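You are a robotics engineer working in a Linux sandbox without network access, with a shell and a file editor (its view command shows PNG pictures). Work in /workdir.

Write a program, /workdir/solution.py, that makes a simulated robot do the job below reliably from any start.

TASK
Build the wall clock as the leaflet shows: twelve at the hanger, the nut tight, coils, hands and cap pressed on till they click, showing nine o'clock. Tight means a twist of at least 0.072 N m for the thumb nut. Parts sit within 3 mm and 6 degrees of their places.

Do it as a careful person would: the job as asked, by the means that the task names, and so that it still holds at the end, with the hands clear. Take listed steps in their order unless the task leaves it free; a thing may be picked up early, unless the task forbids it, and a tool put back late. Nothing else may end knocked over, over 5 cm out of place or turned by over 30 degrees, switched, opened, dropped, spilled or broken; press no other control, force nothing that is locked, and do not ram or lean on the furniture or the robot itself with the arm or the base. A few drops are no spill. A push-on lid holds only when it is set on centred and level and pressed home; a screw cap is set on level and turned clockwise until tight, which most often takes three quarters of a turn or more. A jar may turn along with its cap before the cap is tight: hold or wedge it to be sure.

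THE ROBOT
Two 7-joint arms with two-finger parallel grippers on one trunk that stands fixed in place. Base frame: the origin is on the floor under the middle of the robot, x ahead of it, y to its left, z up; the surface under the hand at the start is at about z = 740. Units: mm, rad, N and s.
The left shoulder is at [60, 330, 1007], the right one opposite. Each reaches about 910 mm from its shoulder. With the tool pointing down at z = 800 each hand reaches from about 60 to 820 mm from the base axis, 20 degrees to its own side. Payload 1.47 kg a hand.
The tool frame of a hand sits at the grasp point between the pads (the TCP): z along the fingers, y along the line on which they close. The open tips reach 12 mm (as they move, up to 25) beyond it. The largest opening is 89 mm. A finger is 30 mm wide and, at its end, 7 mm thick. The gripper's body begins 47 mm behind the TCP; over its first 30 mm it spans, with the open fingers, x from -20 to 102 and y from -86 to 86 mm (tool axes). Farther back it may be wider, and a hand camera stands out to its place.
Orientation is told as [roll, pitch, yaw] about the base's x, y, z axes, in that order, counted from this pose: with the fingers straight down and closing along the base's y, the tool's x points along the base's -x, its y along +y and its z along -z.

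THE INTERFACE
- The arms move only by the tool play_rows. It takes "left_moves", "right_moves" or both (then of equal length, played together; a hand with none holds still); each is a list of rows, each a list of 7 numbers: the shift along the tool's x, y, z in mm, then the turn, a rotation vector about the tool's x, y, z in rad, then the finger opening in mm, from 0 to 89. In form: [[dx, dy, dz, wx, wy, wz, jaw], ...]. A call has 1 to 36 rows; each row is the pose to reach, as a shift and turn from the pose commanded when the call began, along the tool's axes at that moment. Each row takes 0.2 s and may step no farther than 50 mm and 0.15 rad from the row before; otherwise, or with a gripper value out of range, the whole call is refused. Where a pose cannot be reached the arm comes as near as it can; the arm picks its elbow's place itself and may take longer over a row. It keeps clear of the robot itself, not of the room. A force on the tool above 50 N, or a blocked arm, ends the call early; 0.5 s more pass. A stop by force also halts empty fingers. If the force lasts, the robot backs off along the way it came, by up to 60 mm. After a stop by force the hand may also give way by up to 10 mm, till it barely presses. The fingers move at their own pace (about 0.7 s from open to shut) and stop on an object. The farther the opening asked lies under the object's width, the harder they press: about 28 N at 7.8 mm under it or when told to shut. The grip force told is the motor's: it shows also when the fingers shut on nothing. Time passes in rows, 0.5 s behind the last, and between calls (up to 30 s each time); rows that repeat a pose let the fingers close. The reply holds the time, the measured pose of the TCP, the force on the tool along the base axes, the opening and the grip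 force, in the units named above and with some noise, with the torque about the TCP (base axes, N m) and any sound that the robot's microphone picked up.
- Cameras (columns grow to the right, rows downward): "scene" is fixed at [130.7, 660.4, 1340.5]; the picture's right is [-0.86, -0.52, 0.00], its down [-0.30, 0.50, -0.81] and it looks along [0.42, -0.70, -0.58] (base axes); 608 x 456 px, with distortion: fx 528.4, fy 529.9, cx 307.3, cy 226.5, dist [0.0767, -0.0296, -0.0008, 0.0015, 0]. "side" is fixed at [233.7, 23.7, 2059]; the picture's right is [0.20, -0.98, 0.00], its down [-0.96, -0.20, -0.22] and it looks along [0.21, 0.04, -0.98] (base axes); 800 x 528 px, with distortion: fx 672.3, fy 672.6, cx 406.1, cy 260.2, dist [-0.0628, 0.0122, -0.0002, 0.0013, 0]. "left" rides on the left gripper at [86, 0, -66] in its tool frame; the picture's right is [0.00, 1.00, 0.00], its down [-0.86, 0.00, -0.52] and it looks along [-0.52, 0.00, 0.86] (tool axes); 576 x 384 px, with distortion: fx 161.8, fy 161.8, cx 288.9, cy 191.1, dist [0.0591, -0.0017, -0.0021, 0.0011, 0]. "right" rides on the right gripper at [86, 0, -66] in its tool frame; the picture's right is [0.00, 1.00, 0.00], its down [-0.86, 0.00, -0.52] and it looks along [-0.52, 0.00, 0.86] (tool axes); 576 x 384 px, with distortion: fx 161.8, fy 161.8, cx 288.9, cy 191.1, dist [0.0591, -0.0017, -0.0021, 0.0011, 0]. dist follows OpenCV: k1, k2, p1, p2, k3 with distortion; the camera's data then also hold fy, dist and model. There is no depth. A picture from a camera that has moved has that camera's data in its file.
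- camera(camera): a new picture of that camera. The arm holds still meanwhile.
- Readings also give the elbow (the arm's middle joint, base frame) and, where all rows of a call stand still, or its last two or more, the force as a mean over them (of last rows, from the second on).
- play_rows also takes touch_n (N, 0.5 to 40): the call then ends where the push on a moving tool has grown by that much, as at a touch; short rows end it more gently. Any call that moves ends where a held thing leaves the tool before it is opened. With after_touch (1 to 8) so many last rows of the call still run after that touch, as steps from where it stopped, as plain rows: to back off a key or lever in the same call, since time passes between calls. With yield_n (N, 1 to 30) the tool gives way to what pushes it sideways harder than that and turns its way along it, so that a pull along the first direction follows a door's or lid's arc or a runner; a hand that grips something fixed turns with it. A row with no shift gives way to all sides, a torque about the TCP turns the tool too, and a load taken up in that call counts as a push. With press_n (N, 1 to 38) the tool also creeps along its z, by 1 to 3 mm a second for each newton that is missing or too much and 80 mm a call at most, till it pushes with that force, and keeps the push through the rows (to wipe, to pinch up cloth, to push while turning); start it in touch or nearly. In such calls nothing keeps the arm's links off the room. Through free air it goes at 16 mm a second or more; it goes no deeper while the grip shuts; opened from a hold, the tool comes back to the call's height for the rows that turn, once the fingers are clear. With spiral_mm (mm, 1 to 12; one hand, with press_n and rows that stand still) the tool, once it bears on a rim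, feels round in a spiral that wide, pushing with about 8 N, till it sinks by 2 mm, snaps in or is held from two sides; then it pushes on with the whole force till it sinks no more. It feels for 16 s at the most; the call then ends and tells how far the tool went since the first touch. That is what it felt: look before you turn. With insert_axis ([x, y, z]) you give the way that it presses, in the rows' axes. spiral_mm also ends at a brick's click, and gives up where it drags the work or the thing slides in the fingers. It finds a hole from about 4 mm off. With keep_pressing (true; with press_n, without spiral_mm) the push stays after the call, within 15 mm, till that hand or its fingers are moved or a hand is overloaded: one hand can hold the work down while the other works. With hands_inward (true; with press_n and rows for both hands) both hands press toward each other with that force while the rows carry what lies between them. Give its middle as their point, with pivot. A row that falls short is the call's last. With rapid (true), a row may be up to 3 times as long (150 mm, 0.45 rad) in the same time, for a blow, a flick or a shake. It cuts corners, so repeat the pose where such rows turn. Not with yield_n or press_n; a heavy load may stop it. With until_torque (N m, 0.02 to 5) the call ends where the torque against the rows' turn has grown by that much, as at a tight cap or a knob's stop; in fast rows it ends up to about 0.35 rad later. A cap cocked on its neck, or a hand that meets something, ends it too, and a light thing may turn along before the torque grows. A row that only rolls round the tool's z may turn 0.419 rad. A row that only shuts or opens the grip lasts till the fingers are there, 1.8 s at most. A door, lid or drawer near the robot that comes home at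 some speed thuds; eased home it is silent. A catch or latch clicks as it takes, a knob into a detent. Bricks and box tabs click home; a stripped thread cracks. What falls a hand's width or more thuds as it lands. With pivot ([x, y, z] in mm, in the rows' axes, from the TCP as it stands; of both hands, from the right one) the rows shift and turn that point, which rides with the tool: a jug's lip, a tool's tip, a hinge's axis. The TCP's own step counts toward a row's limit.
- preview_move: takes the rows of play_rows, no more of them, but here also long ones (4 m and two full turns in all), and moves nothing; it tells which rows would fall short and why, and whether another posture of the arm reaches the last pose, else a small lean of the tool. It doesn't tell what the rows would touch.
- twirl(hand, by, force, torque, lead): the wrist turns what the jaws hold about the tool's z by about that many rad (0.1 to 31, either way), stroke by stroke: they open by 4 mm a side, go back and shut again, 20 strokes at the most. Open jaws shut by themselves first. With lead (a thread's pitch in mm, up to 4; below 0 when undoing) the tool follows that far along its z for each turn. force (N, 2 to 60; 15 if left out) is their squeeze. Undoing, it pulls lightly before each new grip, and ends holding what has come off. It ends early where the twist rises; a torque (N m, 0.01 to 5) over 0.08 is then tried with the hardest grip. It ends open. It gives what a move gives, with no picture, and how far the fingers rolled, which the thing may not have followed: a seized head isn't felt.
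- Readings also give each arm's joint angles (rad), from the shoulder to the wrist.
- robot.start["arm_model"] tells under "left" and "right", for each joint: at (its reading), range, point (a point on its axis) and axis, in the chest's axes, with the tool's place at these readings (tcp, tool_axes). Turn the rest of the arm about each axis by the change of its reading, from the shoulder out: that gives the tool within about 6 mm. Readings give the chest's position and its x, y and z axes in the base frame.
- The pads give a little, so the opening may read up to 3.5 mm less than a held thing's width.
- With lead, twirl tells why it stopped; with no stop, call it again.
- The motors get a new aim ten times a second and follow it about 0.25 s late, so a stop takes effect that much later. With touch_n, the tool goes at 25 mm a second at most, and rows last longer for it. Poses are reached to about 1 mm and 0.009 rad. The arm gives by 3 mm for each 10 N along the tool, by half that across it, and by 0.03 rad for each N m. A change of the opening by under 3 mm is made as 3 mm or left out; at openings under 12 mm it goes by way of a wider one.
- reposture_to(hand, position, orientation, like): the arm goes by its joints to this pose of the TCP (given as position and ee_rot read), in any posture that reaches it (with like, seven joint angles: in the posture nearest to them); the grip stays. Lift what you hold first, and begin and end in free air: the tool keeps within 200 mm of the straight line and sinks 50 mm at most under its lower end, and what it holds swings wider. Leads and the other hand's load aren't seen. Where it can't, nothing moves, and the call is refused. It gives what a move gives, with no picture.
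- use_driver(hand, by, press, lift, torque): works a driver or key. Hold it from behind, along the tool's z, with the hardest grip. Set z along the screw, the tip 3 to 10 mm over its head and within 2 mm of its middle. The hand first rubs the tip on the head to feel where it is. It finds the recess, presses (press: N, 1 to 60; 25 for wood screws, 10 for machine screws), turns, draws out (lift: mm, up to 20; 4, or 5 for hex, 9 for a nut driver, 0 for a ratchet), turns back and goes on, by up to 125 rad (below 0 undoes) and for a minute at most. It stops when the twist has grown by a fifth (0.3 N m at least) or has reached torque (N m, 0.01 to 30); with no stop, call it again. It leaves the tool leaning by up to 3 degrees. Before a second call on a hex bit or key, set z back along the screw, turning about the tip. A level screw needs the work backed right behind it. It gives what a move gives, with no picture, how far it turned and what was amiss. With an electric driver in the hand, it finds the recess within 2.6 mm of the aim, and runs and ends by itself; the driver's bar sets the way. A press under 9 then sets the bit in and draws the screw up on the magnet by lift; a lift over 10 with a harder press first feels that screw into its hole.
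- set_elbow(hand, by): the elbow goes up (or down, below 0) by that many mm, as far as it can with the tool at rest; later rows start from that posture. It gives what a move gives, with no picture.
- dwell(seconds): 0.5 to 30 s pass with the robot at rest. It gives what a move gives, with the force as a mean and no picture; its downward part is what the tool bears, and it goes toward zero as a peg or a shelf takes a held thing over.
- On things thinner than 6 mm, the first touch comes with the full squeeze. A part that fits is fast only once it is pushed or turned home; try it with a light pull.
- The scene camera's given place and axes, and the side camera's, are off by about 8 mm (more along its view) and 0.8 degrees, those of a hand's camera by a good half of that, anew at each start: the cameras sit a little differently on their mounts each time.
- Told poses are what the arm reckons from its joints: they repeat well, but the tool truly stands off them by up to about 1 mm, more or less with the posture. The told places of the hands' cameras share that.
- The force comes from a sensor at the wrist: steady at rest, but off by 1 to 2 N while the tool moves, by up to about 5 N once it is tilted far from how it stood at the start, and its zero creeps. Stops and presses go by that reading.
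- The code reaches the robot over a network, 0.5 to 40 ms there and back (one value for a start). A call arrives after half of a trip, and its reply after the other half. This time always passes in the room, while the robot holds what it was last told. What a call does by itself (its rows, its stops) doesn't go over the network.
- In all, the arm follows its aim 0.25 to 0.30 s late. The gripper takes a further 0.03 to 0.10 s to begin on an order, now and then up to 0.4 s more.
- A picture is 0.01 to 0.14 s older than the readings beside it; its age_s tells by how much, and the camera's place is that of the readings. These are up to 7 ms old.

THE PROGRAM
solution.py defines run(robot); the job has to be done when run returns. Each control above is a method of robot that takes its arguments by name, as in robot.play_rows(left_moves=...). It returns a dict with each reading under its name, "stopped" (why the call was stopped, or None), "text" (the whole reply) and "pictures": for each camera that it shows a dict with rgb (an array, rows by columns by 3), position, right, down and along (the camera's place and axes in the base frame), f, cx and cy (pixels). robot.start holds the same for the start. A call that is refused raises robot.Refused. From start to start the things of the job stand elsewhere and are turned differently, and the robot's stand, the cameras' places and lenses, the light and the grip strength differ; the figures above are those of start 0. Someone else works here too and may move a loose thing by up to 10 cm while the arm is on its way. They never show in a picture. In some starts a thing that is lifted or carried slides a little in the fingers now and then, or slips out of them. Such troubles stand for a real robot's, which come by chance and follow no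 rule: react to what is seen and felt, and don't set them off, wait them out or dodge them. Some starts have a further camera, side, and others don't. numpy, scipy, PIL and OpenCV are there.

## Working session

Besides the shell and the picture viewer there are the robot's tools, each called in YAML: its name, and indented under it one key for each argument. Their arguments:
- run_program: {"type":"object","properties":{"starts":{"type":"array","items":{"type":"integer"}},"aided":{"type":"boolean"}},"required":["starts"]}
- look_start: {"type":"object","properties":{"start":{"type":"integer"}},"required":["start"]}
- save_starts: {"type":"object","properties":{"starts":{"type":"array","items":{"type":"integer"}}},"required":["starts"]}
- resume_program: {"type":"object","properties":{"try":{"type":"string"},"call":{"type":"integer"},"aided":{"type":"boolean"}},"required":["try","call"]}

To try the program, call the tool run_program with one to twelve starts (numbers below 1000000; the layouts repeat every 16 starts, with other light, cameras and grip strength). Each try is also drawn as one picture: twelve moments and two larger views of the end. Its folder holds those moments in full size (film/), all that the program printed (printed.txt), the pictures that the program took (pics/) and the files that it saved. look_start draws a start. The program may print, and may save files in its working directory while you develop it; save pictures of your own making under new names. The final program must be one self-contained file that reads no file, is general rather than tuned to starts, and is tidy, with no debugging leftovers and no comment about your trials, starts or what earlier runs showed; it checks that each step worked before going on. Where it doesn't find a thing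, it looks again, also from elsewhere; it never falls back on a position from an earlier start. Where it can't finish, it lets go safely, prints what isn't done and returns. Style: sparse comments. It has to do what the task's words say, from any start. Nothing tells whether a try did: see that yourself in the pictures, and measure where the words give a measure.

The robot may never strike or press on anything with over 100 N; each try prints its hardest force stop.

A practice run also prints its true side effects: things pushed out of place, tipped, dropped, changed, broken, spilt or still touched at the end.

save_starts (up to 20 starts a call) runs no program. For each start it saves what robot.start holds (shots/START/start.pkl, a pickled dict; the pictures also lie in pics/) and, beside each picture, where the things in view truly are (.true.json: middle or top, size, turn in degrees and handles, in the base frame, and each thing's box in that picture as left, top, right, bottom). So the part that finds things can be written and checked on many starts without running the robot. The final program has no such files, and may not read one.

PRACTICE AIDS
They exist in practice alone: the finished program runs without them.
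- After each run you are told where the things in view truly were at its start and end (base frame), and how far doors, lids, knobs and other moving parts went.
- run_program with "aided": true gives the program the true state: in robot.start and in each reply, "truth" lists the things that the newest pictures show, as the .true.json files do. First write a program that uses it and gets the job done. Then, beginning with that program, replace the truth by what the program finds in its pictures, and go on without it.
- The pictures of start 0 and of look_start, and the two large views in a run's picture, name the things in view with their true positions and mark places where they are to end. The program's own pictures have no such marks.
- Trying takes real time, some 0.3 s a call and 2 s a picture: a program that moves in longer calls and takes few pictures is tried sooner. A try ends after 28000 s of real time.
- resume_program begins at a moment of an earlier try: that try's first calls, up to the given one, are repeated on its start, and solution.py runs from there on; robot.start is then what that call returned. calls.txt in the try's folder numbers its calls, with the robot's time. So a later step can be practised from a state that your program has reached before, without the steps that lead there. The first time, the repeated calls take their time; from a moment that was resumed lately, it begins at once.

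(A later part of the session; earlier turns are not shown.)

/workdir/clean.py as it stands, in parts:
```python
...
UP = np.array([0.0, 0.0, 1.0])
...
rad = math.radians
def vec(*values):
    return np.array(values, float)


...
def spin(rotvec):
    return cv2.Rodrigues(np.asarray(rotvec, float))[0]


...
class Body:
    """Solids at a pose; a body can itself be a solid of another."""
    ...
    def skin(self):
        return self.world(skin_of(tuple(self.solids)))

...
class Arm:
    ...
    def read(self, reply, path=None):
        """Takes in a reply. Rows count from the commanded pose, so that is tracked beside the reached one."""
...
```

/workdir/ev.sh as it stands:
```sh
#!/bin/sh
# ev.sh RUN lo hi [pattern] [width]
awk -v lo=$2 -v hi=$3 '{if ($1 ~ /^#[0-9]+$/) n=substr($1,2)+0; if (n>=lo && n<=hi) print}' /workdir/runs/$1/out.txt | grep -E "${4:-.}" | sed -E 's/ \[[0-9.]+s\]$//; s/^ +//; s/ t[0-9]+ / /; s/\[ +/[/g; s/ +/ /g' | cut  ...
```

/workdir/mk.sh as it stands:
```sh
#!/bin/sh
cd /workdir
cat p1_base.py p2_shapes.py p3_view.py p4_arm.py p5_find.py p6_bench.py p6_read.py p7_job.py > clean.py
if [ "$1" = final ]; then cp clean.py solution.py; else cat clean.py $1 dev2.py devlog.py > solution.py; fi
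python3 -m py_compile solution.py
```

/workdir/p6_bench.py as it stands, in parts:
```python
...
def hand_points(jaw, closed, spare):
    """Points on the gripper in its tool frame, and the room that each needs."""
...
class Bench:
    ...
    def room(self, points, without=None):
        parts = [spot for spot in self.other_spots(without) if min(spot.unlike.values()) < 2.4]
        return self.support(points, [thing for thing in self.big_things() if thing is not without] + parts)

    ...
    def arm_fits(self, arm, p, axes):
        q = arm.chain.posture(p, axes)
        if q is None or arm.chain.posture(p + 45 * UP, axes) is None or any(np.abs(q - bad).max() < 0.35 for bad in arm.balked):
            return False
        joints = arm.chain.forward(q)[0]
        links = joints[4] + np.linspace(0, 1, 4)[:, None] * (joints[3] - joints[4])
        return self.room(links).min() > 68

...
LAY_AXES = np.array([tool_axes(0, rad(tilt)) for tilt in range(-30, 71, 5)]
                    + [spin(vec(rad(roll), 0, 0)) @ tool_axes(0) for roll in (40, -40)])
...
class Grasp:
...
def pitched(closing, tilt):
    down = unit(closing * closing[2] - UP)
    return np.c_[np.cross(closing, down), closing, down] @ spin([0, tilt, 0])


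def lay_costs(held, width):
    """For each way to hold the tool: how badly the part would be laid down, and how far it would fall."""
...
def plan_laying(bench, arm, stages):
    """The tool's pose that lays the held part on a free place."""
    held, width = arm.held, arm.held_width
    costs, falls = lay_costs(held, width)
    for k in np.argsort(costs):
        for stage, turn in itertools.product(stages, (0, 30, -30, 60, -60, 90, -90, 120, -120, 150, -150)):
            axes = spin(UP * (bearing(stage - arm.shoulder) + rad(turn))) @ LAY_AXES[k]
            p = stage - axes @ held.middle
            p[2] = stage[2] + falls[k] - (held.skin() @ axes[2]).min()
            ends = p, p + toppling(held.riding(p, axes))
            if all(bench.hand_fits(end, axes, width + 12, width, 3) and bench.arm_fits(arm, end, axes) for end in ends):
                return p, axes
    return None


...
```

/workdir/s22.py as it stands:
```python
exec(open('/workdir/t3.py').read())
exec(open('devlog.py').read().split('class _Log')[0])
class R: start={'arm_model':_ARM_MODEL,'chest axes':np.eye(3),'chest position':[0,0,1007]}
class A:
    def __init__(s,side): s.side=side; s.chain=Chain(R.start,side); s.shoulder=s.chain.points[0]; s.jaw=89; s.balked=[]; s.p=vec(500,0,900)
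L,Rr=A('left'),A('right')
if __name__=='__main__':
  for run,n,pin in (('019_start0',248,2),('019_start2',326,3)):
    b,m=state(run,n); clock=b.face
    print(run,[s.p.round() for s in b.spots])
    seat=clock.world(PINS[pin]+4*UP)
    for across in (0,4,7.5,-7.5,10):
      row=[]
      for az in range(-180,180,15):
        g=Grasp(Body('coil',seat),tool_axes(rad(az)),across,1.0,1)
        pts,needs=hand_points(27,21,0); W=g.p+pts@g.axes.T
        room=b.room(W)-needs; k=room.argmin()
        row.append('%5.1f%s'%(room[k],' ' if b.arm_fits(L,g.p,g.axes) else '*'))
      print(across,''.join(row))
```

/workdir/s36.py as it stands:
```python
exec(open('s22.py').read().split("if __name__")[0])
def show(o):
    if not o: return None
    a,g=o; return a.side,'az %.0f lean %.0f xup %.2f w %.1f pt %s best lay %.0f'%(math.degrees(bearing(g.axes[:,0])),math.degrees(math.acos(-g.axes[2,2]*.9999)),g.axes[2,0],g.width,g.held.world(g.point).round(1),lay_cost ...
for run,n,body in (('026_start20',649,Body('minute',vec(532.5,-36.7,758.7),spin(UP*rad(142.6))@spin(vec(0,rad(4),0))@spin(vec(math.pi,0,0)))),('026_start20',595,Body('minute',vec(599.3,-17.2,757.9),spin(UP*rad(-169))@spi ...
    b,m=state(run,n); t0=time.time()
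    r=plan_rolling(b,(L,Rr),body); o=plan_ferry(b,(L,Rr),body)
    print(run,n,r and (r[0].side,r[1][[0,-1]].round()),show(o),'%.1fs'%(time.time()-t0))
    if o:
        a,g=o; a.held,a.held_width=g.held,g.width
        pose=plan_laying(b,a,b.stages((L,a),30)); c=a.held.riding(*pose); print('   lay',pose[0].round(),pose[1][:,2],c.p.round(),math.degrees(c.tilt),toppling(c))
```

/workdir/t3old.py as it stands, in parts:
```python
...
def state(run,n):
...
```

```bash
cd /workdir && sed -i 's/bench.hand_fits(end, axes, width + 12, width, 3)/bench.hand_fits(end, axes, width + 10, width, 1)/' p6_bench.py && python3 s36.py | sed -n 3,4p; cat > /tmp/t.py <<'E'
exec(open('/workdir/s22.py').read().split("if __name__")[0])
b,m=state('026_start20',595); body=Body('minute',vec(599.3,-17.2,757.9),spin(UP*rad(-169))@spin(vec(math.pi/2,0,0)))
for tilt,across,depth in ((0,0,2),(0,0,3.5),(15,-10,3.5)):
    g=Grasp(body,pitched(body.axes[:,2],rad(tilt)),across,depth,1); c,f=lay_costs(g.held,g.width); print(c[[6,21,22]],f[[6,21,22]])
    k=21+c[21:].argmin(); axes=LAY_AXES[k]; p=vec(500,-10,752)-axes@g.held.middle; p[2]=752+f[k]-(g.held.skin()@axes[2]).min()
    pts,needs=hand_points(16.5,6.5,1); r=b.room(p+pts@axes.T)-needs; print(r.min(),pts[r.argmin()],b.arm_fits(L,p,axes))
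E
python3 /tmp/t.py
```

```text
026_start20 595 None ('left', 'az -169 lean 15 xup 0.26 w 6.5 pt [-10.   -0.   21.2] best lay 80') 0.5s
   lay [527. -12. 783.] [-0.59 -0.24 -0.77] [513.  -7. 764.] 50.00000000000001 [0. 0. 0.]
[120.   174.11  94.02] [0.   6.74 6.68]
-10.629996477674212 [ 20.   -71.67 -47.  ] True
[120.   175.84  95.74] [0.   7.89 7.83]
-10.92746976390881 [ 20.   -71.67 -47.  ] True
[120.   171.75  88.86] [0.   5.17 3.24]
-10.92746976390881 [  6.67 -71.67 -47.  ] True
```

```bash
cd /workdir && ./mk.sh x3.py; cat > hs.sh <<'E'
for r in "$@"; do echo == $r; ./ev.sh $r 40 999 'examine|MESS|RIGHT|Once|plan_ferry|plan_lay|roll' 190 | sed -E 's/examine (hour|minute) at \[[^]]*\] -> /EX /; s/ -> (minute|hour) p.*yaw [-0-9.]+ tilt ([0-9]+) sc 0.00.*/ tilt \2/; s/p\[[^]]*\] yaw [-0-9.]+ //; s/\| err.*\] T/T/; s/ dyaw.*//; s/plan_ferry //; s/plan_laying \[[^]]*\] z_axis \[[^ ]+ [^ ]+ /lay [/; s/ x_up [-0-9.]+//' | awk '{printf "%s; ", $0} /RIGHTED/ {print ""}'; echo; done
E
chmod +x hs.sh
```

```text
(no output)
```

run_program:
  starts: [20,8,3]
  aided: true

```text
start 20: the program ran to its end; ended at 1466 s after 559 calls; force stops 0; side effects: none; picture: runs/028_start20/film.png
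truly, at the start (base frame, mm): clock movement middle [714.0, -14.0, 776.0], turned -5.0 degrees; pink clock face middle [593.0, 335.0, 768.0], turned -140.0 degrees; hour coil middle [420.0, -5.0, 748.0], turned -25.0 degrees; hour coil middle [409.0, -71.0, 748.0], turned -153.0 degrees; hour coil middle [543.0, 15.0, 760.0], turned -90.0 degrees; hour coil middle [543.0, -45.0, 760.0], turned -90.0 degrees; thumb nut middle [543.0, -105.0, 756.0], turned -90.0 degrees; hour hand middle [610.0, -22.0, 755.0], turned -98.0 degrees; minute hand middle [665.0, -101.0, 755.0], turned -43.0 degrees; pearl cap middle [523.0, -155.0, 746.0], turned 96.0 degrees; clock case middle [571.0, 140.0, 769.0], turned -90.0 degrees; green work board middle [593.0, 140.0, 757.0], turned -90.0 degrees
truly, at the end (base frame, mm): clock movement middle [714.0, -14.0, 776.0], turned -5.0 degrees; pink clock face middle [593.0, 335.0, 768.0], turned -140.0 degrees; hour coil middle [420.0, -5.0, 748.0], turned -25.0 degrees; hour coil middle [409.0, -71.0, 748.0], turned -153.0 degrees; hour coil middle [543.0, 15.0, 760.0], turned -90.0 degrees; hour coil middle [543.0, -45.0, 760.0], turned -90.0 degrees; thumb nut middle [543.0, -105.0, 756.0], turned -90.0 degrees; hour hand middle [465.0, -34.0, 755.0], turned -157.0 degrees; minute hand middle [326.0, 75.0, 743.0], turned -78.0 degrees; pearl cap middle [523.0, -155.0, 746.0], turned 96.0 degrees; clock case middle [571.0, 140.0, 769.0], turned -90.0 degrees
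#75 Once more the left arm stopped short
#77 Once more the left arm stopped short

start 8: the program ran to its end; ended at 738 s after 345 calls; force stops 0; side effects: none; picture: runs/028_start8/film.png
truly, at the start (base frame, mm): clock movement middle [733.0, 7.0, 776.0], turned 12.0 degrees; pink clock face middle [643.0, 335.0, 768.0], turned -140.0 degrees; hour coil middle [514.0, 9.0, 760.0], turned -94.0 degrees; hour coil middle [548.0, -71.0, 760.0], turned 31.0 degrees; hour coil middle [593.0, 15.0, 760.0], turned -90.0 degrees; hour coil middle [593.0, -45.0, 760.0], turned -90.0 degrees; thumb nut middle [593.0, -105.0, 756.0], turned -90.0 degrees; hour hand middle [631.0, -29.0, 755.0], turned 94.0 degrees; minute hand middle [738.0, -104.0, 755.0], turned -60.0 degrees; pearl cap middle [599.0, -179.0, 746.0], turned -72.0 degrees; clock case middle [621.0, 140.0, 769.0], turned -90.0 degrees; green work board middle [643.0, 140.0, 757.0], turned -90.0 degrees
truly, at the end (base frame, mm): clock movement middle [733.0, 7.0, 776.0], turned 12.0 degrees; pink clock face middle [643.0, 335.0, 768.0], turned -140.0 degrees; hour coil middle [514.0, 9.0, 760.0], turned -94.0 degrees; hour coil middle [548.0, -71.0, 760.0], turned 31.0 degrees; hour coil middle [593.0, 15.0, 760.0], turned -90.0 degrees; hour coil middle [593.0, -45.0, 760.0], turned -90.0 degrees; thumb nut middle [593.0, -105.0, 756.0], turned -90.0 degrees; hour hand middle [469.0, 5.0, 743.0], turned 174.0 degrees; minute hand middle [425.0, -14.0, 742.0], turned -39.0 degrees; pearl cap middle [599.0, -179.0, 746.0], turned -72.0 degrees; clock case middle [621.0, 140.0, 769.0], turned -90.0 degrees; green work board middle [643.0, 140.0, 757.0], turned -90.0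 degrees
#263 Once more the left arm stopped short
#265 Once more the left arm stopped short
#267 Once more the left arm stopped short
#269 Once more the left arm stopped short
#271 Once more the left arm stopped short
#273 Once more the left arm stopped short
#275 Once more the left arm stopped short
#277 Once more the left arm stopped short
#279 Once more the left arm stopped short
#281 Once more the left arm stopped short
#283 Once more the left arm stopped short
#285 Once more the left arm stopped short
#287 Once more the left arm stopped short
#289 Once more the left arm stopped short
#291 Once more the left arm stopped short
#293 Once more the left arm stopped short
#295 Once more the left arm stopped short
#297 Once more the left arm stopped short
#299 Once more the left arm stopped short
#301 Once more the left arm stopped short
#303 Once more the left arm stopped short
#305 Once more the left arm stopped short
#307 Once more the left arm stopped short
#309 Once more the left arm stopped short
#311 Once more the left arm stopped short
#313 Once more the left arm stopped short
#315 Once more the left arm stopped short

start 3: the program ran to its end; ended at 1763 s after 649 calls; force stops 0; side effects: none; picture: runs/028_start3/film.png
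truly, at the start (base frame, mm): clock movement middle [817.0, 176.0, 776.0], turned -86.0 degrees; pink clock face middle [693.0, 335.0, 768.0], turned -140.0 degrees; hour coil middle [525.0, 58.0, 748.0], turned 79.0 degrees; hour coil middle [532.0, -9.0, 747.0], turned -73.0 degrees; hour coil middle [632.0, 11.0, 760.0], turned -135.0 degrees; hour coil middle [643.0, -45.0, 760.0], turned -90.0 degrees; thumb nut middle [643.0, -105.0, 756.0], turned -90.0 degrees; hour hand middle [697.0, -7.0, 755.0], turned -92.0 degrees; minute hand middle [741.0, -123.0, 755.0], turned -68.0 degrees; pearl cap middle [427.0, -25.0, 746.0], turned 21.0 degrees; clock case middle [671.0, 140.0, 769.0], turned -90.0 degrees; green work board middle [693.0, 140.0, 757.0], turned -90.0 degrees
truly, at the end (base frame, mm): clock movement middle [817.0, 176.0, 776.0], turned -86.0 degrees; pink clock face middle [693.0, 335.0, 768.0], turned -140.0 degrees; hour coil middle [525.0, 58.0, 748.0], turned 79.0 degrees; hour coil middle [532.0, -9.0, 747.0], turned -73.0 degrees; hour coil middle [632.0, 11.0, 760.0], turned -135.0 degrees; hour coil middle [643.0, -45.0, 760.0], turned -90.0 degrees; thumb nut middle [643.0, -105.0, 756.0], turned -90.0 degrees; hour hand middle [466.0, 104.0, 743.0], turned 16.0 degrees; minute hand middle [437.0, 202.0, 743.0], turned -47.0 degrees; pearl cap middle [427.0, -25.0, 746.0], turned 21.0 degrees
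#247 Once more the hour hand slipped in the fingers
#289 Once more the minute hand slipped in the fingers
#355 Once more the minute hand slipped in the fingers
```

```bash
cd /workdir && ls && wc -l p*.py && cat mk.sh
```

```text
__pycache__
ba.py
cal0.pkl
cal0.py
cal1.pkl
cal1.py
cal2.py
clean.py
core.py
dev2.py
devlog.py
e.py
e1.py
e2.py
e3.py
e4.py
e5.py
ev.sh
f1.py
film.py
fix1.py
fix2.py
fix3.py
fix4.py
fix5.py
fix6.py
h.py
h2.pkl
h3.pkl
h4.pkl
h5.pkl
hands.pkl
hs.sh
kin.py
lay.py
lg.sh
lib0.py
mk.sh
mounts.pkl
o1.txt
o2.txt
old1
old2
p1_base.py
p2_shapes.py
p3_view.py
p4_arm.py
p5_find.py
p6_bench.py
p6_read.py
p7_job.py
pics
r_new.pkl
r_old.pkl
reg.sh
reg.txt
runs
s1.py
s10.py
s11.py
s12.py
s13.py
s14.py
s15.py
s16.py
s17.py
s18.py
s19.py
s2.py
s20.py
s21.py
s22.py
s23.py
s24.py
s25.py
s26.py
s27.py
s28.py
s29.py
s3.py
s30.py
s31.py
s32.py
s33.py
s34.py
s35.py
s36.py
s37.py
s38.py
s39.py
s4.py
s40.py
s41.py
s41old.py
s42.py
s43.py
s44.py
s45.py
s5.py
s6.py
s7.py
s8.py
s9.py
shots
solution.py
start0
sub.py
t2.py
t3.py
t3old.py
tools.py
v
x1.py
x2.py
x3.py
  114 p1_base.py
  169 p2_shapes.py
  170 p3_view.py
  153 p4_arm.py
  269 p5_find.py
  310 p6_bench.py
  154 p6_read.py
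  478 p7_job.py
 1817 total
#!/bin/sh
cd /workdir
cat p1_base.py p2_shapes.py p3_view.py p4_arm.py p5_find.py p6_bench.py p6_read.py p7_job.py > clean.py
if [ "$1" = final ]; then cp clean.py solution.py; else cat clean.py $1 dev2.py devlog.py > solution.py; fi
python3 -m py_compile solution.py
```

```bash
cd /workdir && ./hs.sh 028_start20 028_start8 028_start3 2>&1 | cut -c1-220 | head -150
```

```text
== 028_start20
#55 EX minute tilt 0 sc 0.54 T0; #55 MESS flip; #55 right az -132 lean 0 pt [4. 0. 21.] jaw 16; #61 lay [-0.71] tilt 135; Once more the left arm stopped short; Once more the left arm stopped short; #88 EX minute tilt 0 s
#98 EX hour tilt 0 sc 0.66 T0; #98 MESS flip; #98 left az -98 lean 0 pt [-0. 0. 24.4] jaw 26; #103 lay [-0.34] tilt 110; #117 EX hour tilt 180 sc 0.57 T180; #117 left az -159 lean 0 pt [7. -0. 22.9] jaw 26; #122 lay [-0.
#165 EX minute tilt 0 sc 0.66 T0; #165 left az 95 lean 0 pt [0. 0. 22.9] jaw 24; #170 lay [-1.] tilt 0; #173 MESS drop; #185 EX None; #215 EX minute tilt 92 sc 0.58 T90; #215 left az -138 lean 15 pt [7. -0. 21.2] jaw 18;
#396 EX hour tilt 0 sc 0.64 T0; #396 left az 18 lean 0 pt [0. 0. 22.9] jaw 26; #401 lay [-1.] tilt 0; #404 MESS drop; #418 EX hour tilt 178 sc 0.58 T180; #418 left az 69 lean 2 pt [10. 0. 22.9] jaw 26; #425 lay [-0.71] t
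#466 EX minute tilt 0 sc 0.70 T0; #466 left az -55 lean 0 pt [0. 0. 22.9] jaw 24; #472 lay [-1.] tilt 0; #475 MESS drop; #485 EX None; #514 EX minute tilt 176 sc 0.56 T175; #514 left az 114 lean 0 pt [-10. -0. 22.9] jaw 

== 028_start8
#55 EX minute tilt 0 sc 0.62 T0; #55 MESS flip; #55 right az -150 lean 0 pt [0. 0. 24.4] jaw 24; #61 lay [-0.34] tilt 110; #80 EX minute tilt 89 sc 0.54 T90; #80 left az 17 lean 15 pt [-11.5 0. 21.2] jaw 18; #86 lay [-0.
#251 EX minute tilt 176 sc 0.61 T175; #251 left az -29 lean 1 pt [-0. 0. 22.9] jaw 19; #256 lay [-0.34] tilt 106; #259 MESS drop; Once more the left arm stopped short; Once more the left arm stopped short; Once more the 
== 028_start3
#55 EX None; #82 EX minute tilt 0 sc 0.63 T0; #82 MESS flip; #82 right az -134 lean 15 pt [10. -0. 24.4] jaw 24; #88 lay [-0.34] tilt 95; #94 lay [-0.34] tilt 95; #112 EX minute tilt 90 sc 0.67 T90; #112 left az -30 lean
#283 EX minute tilt 174 sc 0.61 T175; #283 left az -31 lean 4 pt [-0. -0. 24.4] jaw 24; #288 lay [-0.34] tilt 106; Once more the minute hand slipped in the fingers; #299 EX minute tilt 0 sc 0.57 T0; #299 RIGHTED in 0; 
#307 EX minute tilt 0 sc 0.63 T0; #307 left az 14 lean 0 pt [0. 0. 22.9] jaw 24; #312 lay [-1.] tilt 0; #315 MESS drop; #325 EX None; #349 EX minute tilt 21 sc 0.62 T21; #349 left az -175 lean 1 pt [-11.5 -0. 21.4] jaw 2
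#392 EX hour tilt 0 sc 0.74 T0; #392 left az -28 lean 0 pt [0. 0. 22.9] jaw 26; #397 lay [-1.] tilt 0; #400 MESS drop; #412 EX None; #439 EX hour tilt 179 sc 0.62 T180; #439 left az 103 lean 1 pt [-0. -0. 24.4] jaw 26; #
#545 EX minute tilt 0 sc 0.67 T0; #545 left az -13 lean 0 pt [0. 0. 22.9] jaw 24; #550 lay [-1.] tilt 0; #553 MESS drop; #563 EX None; #588 EX minute tilt 91 sc 0.58 T90; #588 left az -43 lean 15 pt [-11.5 0. 21.2] jaw 1
```

```bash
cd /workdir && cat p1_base.py p4_arm.py
```

```text
import contextlib
import itertools
import math
from functools import cached_property, lru_cache

import cv2
import numpy as np
from scipy import ndimage
from scipy.optimize import least_squares
from scipy.spatial.transform import Rotation

DOWN = np.diag([-1.0, 1.0, -1.0])
UP = np.array([0.0, 0.0, 1.0])
LENS_PLACE = np.array([86.3, 0.0, -66.5])
LENS_AXES = np.array([[0, -0.856, -0.517], [1, 0, 0], [0, -0.517, 0.856]])
rad = math.radians


def vec(*values):
    return np.array(values, float)


def unit(v):
    return v / np.linalg.norm(v, axis=-1, keepdims=True)


def wrap(angle, period=2 * math.pi):
    return (angle + period / 2) % period - period / 2


def apart(a, b):
    """The distance between points as seen from above."""
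    return np.linalg.norm((a - b)[..., :2], axis=-1)


def heading(angle):
    return vec(math.cos(angle), math.sin(angle), 0)


def bearing(v):
    return math.atan2(v[1], v[0])


def spin(rotvec):
    return cv2.Rodrigues(np.asarray(rotvec, float))[0]


def spin_of(matrix):
    return Rotation.from_matrix(matrix).as_rotvec()


def leaning(towards, tilt, yaw=0.0):
    return spin(heading(towards + math.pi / 2) * tilt) @ spin(UP * yaw)


def tool_axes(azimuth, tilt=0.0):
    """Fingers down with the camera toward azimuth; a positive tilt raises the camera."""
    return spin(UP * (azimuth + math.pi)) @ spin([0, tilt, 0]) @ DOWN


def tip_depth(jaw):
    return math.sqrt(55.0 ** 2 - (jaw / 2 - 9) ** 2) - 30.04


def straight(start, goal, step=40.0):
    shift, turn = goal[0] - start[0], spin_of(goal[1] @ start[1].T)
    count = max(1, math.ceil(np.linalg.norm(shift) / step), math.ceil(np.linalg.norm(turn) / 0.14))
    return [(start[0] + shift * k / count, spin(turn * k / count) @ start[1]) for k in range(1, count + 1)]


class Chain:
    def __init__(self, start, side):
        model = start["arm_model"][side]
        chest, origin = np.array(start["chest axes"]).T, np.array(start["chest position"])
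        self.at, self.range = np.array(model["at"]), np.array(model["range"])
        self.points = np.array(model["point"] + [model["tcp"]]) @ chest.T + origin
        self.axes = unit(np.array(model["axis"]) @ chest.T)
        self.tool = Rotation.from_matrix(chest @ np.array(model["tool_axes"]).T).as_matrix()

    def forward(self, q):
        turned, points, axes = np.eye(3), [self.points[0]], []
        for i in range(7):
            axes.append(turned @ self.axes[i])
            turned = turned @ spin(self.axes[i] * (q[i] - self.at[i]))
            points.append(points[-1] + turned @ (self.points[i + 1] - self.points[i]))
        return np.array(points), np.array(axes), turned @ self.tool

    def solve(self, p, axes, q):
        q = np.array(q, float)
        for _ in range(40):
            points, joint_axes, tool = self.forward(q)
            error = np.r_[(p - points[7]) / 300, spin_of(axes @ tool.T), -q[2]]
            if np.abs(error).max() < 5e-4:
                return q
            jac = np.vstack([np.cross(joint_axes, points[7] - points[:7]).T / 300, joint_axes.T, np.eye(7)[2]])
            step = np.linalg.solve(jac.T @ jac + 1e-4 * np.eye(7), jac.T @ error)
            q += step * min(1, 0.4 / np.abs(step).max())
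        return None

    def posture(self, p, axes):
        """Joint angles with the elbow straight up, or None where the pose is out of easy reach."""
        azimuth = bearing(p - 247 * axes[:, 2] - self.points[0])
        q = vec(azimuth * self.axes[0][2], 0.4, 0, 1.7, 0, 1.0, 0)
        for joint, line in ((5, 2), (6, 0)):
            _, joint_axes, tool = self.forward(q)
            q[joint] += math.atan2(np.cross(tool[:, line], axes[:, line]) @ joint_axes[joint], tool[:, line] @ axes[:, line])
        q = self.solve(p, axes, q)
        if q is None:
            return None
        q = wrap(q)
        inside = (q > self.range[:, 0] + 0.1) & (q < self.range[:, 1] - 0.1)
        return q if inside.all() and q[3] > 0.62 and abs(q[4]) < 2 else None




TABLE, BOARD_TOP, LOOSE_TOP, SHAFT_TOP = 740.0, 752.0, 770.0, 809.0
NAMES = {"movement": "movement", "case": "case", "face": "face", "dial": "face", "coil": "coil", "nut": "nut",
         "hour": "hour hand", "minute": "minute hand", "cap": "cap"}


class Trouble(Exception):
    """A step went wrong in a way that another attempt may mend."""


class Unfinished(Exception):
    """The job can't go on."""


class Arm:
    def __init__(self, robot, side):
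        self.robot, self.side = robot, side
        self.chain = Chain(robot.start, side)
        self.shoulder = self.chain.points[0]
        self.mount, self.finger_views, self.balked = np.zeros(6), [], []
        self.jaw, self.held, self.held_width, self.fastened = 89.0, None, 0.0, False
        self.read(robot.start)

    def listen(self, text):
        """A part snaps as it goes home and pops as it comes off again."""
        home, off = max(text.rfind("snap"), text.rfind("rose to the torque")), text.rfind("pop")
        if home != off:
            self.fastened = home > off

    def read(self, reply, path=None):
        """Takes in a reply. Rows count from the commanded pose, so that is tracked beside the reached one."""
        self.stopped, text = reply.get("stopped"), reply.get("text", "")
        self.listen(text)
        self.p = np.array(reply[self.side + "_position"], float)
        self.axes = Rotation.from_euler("xyz", reply[self.side + "_ee_rot"]).as_matrix() @ DOWN
        self.width = reply[self.side + "_gripper_width"]
        self.force = np.array(reply[self.side + "_force"], float)
        self.q = np.array(reply[self.side + "_joint angles"], float)
        aim = None
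        if path and "out of reach" not in text and "now the measured" not in text:
            aim = path[-1]
            if self.stopped:
                fine = [pose for a, b in zip(path, path[1:]) for pose in straight(a, b, 0.25)]
                aim = min(fine, key=lambda pose: np.linalg.norm(pose[0] - self.p))
        if aim is None or np.linalg.norm(aim[0] - self.p) > 2.5:
            self.aim, self.aim_axes, self.doubt = self.p, self.axes, 1.0
        elif np.linalg.norm(aim[0] - path[0][0]) > 0.3 or len(path) == 1:
            share = self.doubt / (self.doubt + 1)
            self.aim = aim[0] + share * (self.p - aim[0])
            self.aim_axes = spin(share * spin_of(self.axes @ aim[1].T)) @ aim[1]
            self.doubt = share + 0.03
        else:
            self.aim, self.aim_axes = aim
        if self.held and (self.width < self.held_width - 2.5 or "left the tool" in text):
            raise Trouble(f"the {NAMES[self.held.kind]} slipped in the fingers")
        return text

    def play(self, poses, jaw=None, **options):
        self.jaw = self.jaw if jaw is None else float(np.clip(jaw, 0, 89))
        rows = [[*map(float, self.aim_axes.T @ (p - self.aim)), *map(float, spin_of(self.aim_axes.T @ axes)), self.jaw]
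                for p, axes in poses]
        path = None if "press_n" in options else [(self.aim, self.aim_axes)] + poses
        self.read(self.robot.play_rows(**{self.side + "_moves": rows}, **options), path)

    def follow(self, poses, jaw=None, **options):
        while poses:
            turns = [np.linalg.norm(spin_of(self.aim_axes.T @ axes)) for _, axes in poses[:36]]
            count = next((k for k, turn in enumerate(turns) if turn > 2.8), len(turns))
            self.play(poses[:count], jaw, **options)
            if self.stopped or count == len(poses):
                return
            poses = straight((self.aim, self.aim_axes), poses[count]) + poses[count + 1:]

    def move(self, p=None, axes=None, jaw=None, step=40.0, hold=0, **options):
        goal = (self.aim if p is None else p, self.aim_axes if axes is None else axes)
        self.follow(straight((self.aim, self.aim_axes), goal, step) + [goal] * hold, jaw, **options)

    def lower(self, p, slow=8.0, touch=4.0, step=1.2):
        """Goes straight to p, the last stretch slowly, unless something is touched; tells how far short it ended."""
        start, way = (self.aim, self.aim_axes), p - self.aim
        near = (p - way * min(1, slow / (np.linalg.norm(way) + 1e-9)), self.aim_axes)
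        self.follow(straight(start, near, 4.5) + straight(near, (p, self.aim_axes), step), touch_n=touch)
        return self.p[2] - p[2]

    def press(self, force):
        """Pushes down and eases off in steps, aiming a little toward the shoulder because the loaded arm stretches out."""
        way = self.aim_axes.T @ unit(0.36 * unit((self.shoulder - self.p) * vec(1, 1, 0)) - UP)
        for push in (force, 9.0, 2.0):
            self.move(hold=5, press_n=push, insert_axis=way.tolist())

    def grip(self, jaw):
        self.move(jaw=jaw, hold=2)

    @property
    def carried(self):
        return self.held.riding(self.p, self.axes)

    def perch(self, p, axes, height):
        """A reachable pose above the given one, drawn toward the shoulder where need be."""
        inward = unit((self.shoulder - p) * vec(1, 1, 0))
        for back in (0, 10, 20, 40, 70, 110, -30, -60):
            high = vec(p[0], p[1], max(p[2], height)) + back * inward
            q = self.chain.posture(high, axes)
            if q is not None:
                return high, q
        return vec(p[0], p[1], max(p[2], height)), self.q

    def travel(self, p, axes, peaks, jaw=None):
        """Up, over by the joints so that the wrist never turns through its stop, and down; a load is kept low."""
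        slant = math.acos(np.clip(-max(axes[2, 2], self.axes[2, 2]), -1, 1))
        spread, floor, hang, step = math.inf, SHAFT_TOP, 36.0, 40.0
        if self.held:
            skin = self.held.skin()
            extent = np.linalg.norm(skin[:, :2], axis=1).max()
            floor, step = LOOSE_TOP, 20.0
            hang = max(25, skin[:, 2].max()) + 8 + extent * (0.15 + math.sin(slant))
            spread = 55 + extent if slant < rad(20) else spread

        def level(place):
            return peaks[apart(peaks, place) < spread, 2].max(initial=floor) + hang + 25 * (slant > rad(36))

        first, q0 = self.perch(self.aim, self.aim_axes, level(self.aim))
        last, q1 = self.perch(p, axes, level(p))
        if abs(self.q[2]) > 0.45 or np.abs(self.q - q0)[[0, 4, 6]].max() > 0.9:
            self.move(first, step=20)
            with contextlib.suppress(self.robot.Refused):
                self.reposture(first + 50 * UP, self.aim_axes, q0)
            first = self.aim
        poses = straight((self.aim, self.aim_axes), (first, self.aim_axes), 20)
        count = max(np.abs(q1 - q0).max() / 0.4, np.linalg.norm(last - first) / (step - 2))
        for share in np.linspace(0, 1, 2 + int(count))[1:-1]:
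            points, _, tool = self.chain.forward(q0 + share * (q1 - q0))
            poses += straight(poses[-1], (vec(*points[7, :2], max(points[7, 2], level(points[7]))), tool), step)
        poses += straight(poses[-1], (last, axes), step) + [(last, axes)]
        self.follow(poses + straight(poses[-1], (p, axes), 20) + [(p, axes)] * 2, jaw)
        if not self.stopped and 2.5 < np.linalg.norm(self.p - p) < 25:
            self.move(p, axes, step=10, touch_n=6.0)
        if np.linalg.norm(self.p - p) > 25:
            self.balked.append(q1)
        if np.linalg.norm(self.p - p) > 4:
            raise Trouble(f"the {self.side} arm stopped short")

    def reposture(self, p, axes, q):
        angles = Rotation.from_matrix(axes @ DOWN).as_euler("xyz")
        reply = self.robot.reposture_to(hand=self.side, position=p.tolist(), orientation=angles.tolist(), like=q.tolist())
        self.doubt = 0.2
        self.read(reply, [(p, axes)])

    def look(self):
        reply = self.robot.camera(camera=self.side)
        self.listen(reply.get("text", ""))
        return View(reply["pictures"][self.side], self.p, self.axes, self.width, self.mount)
```

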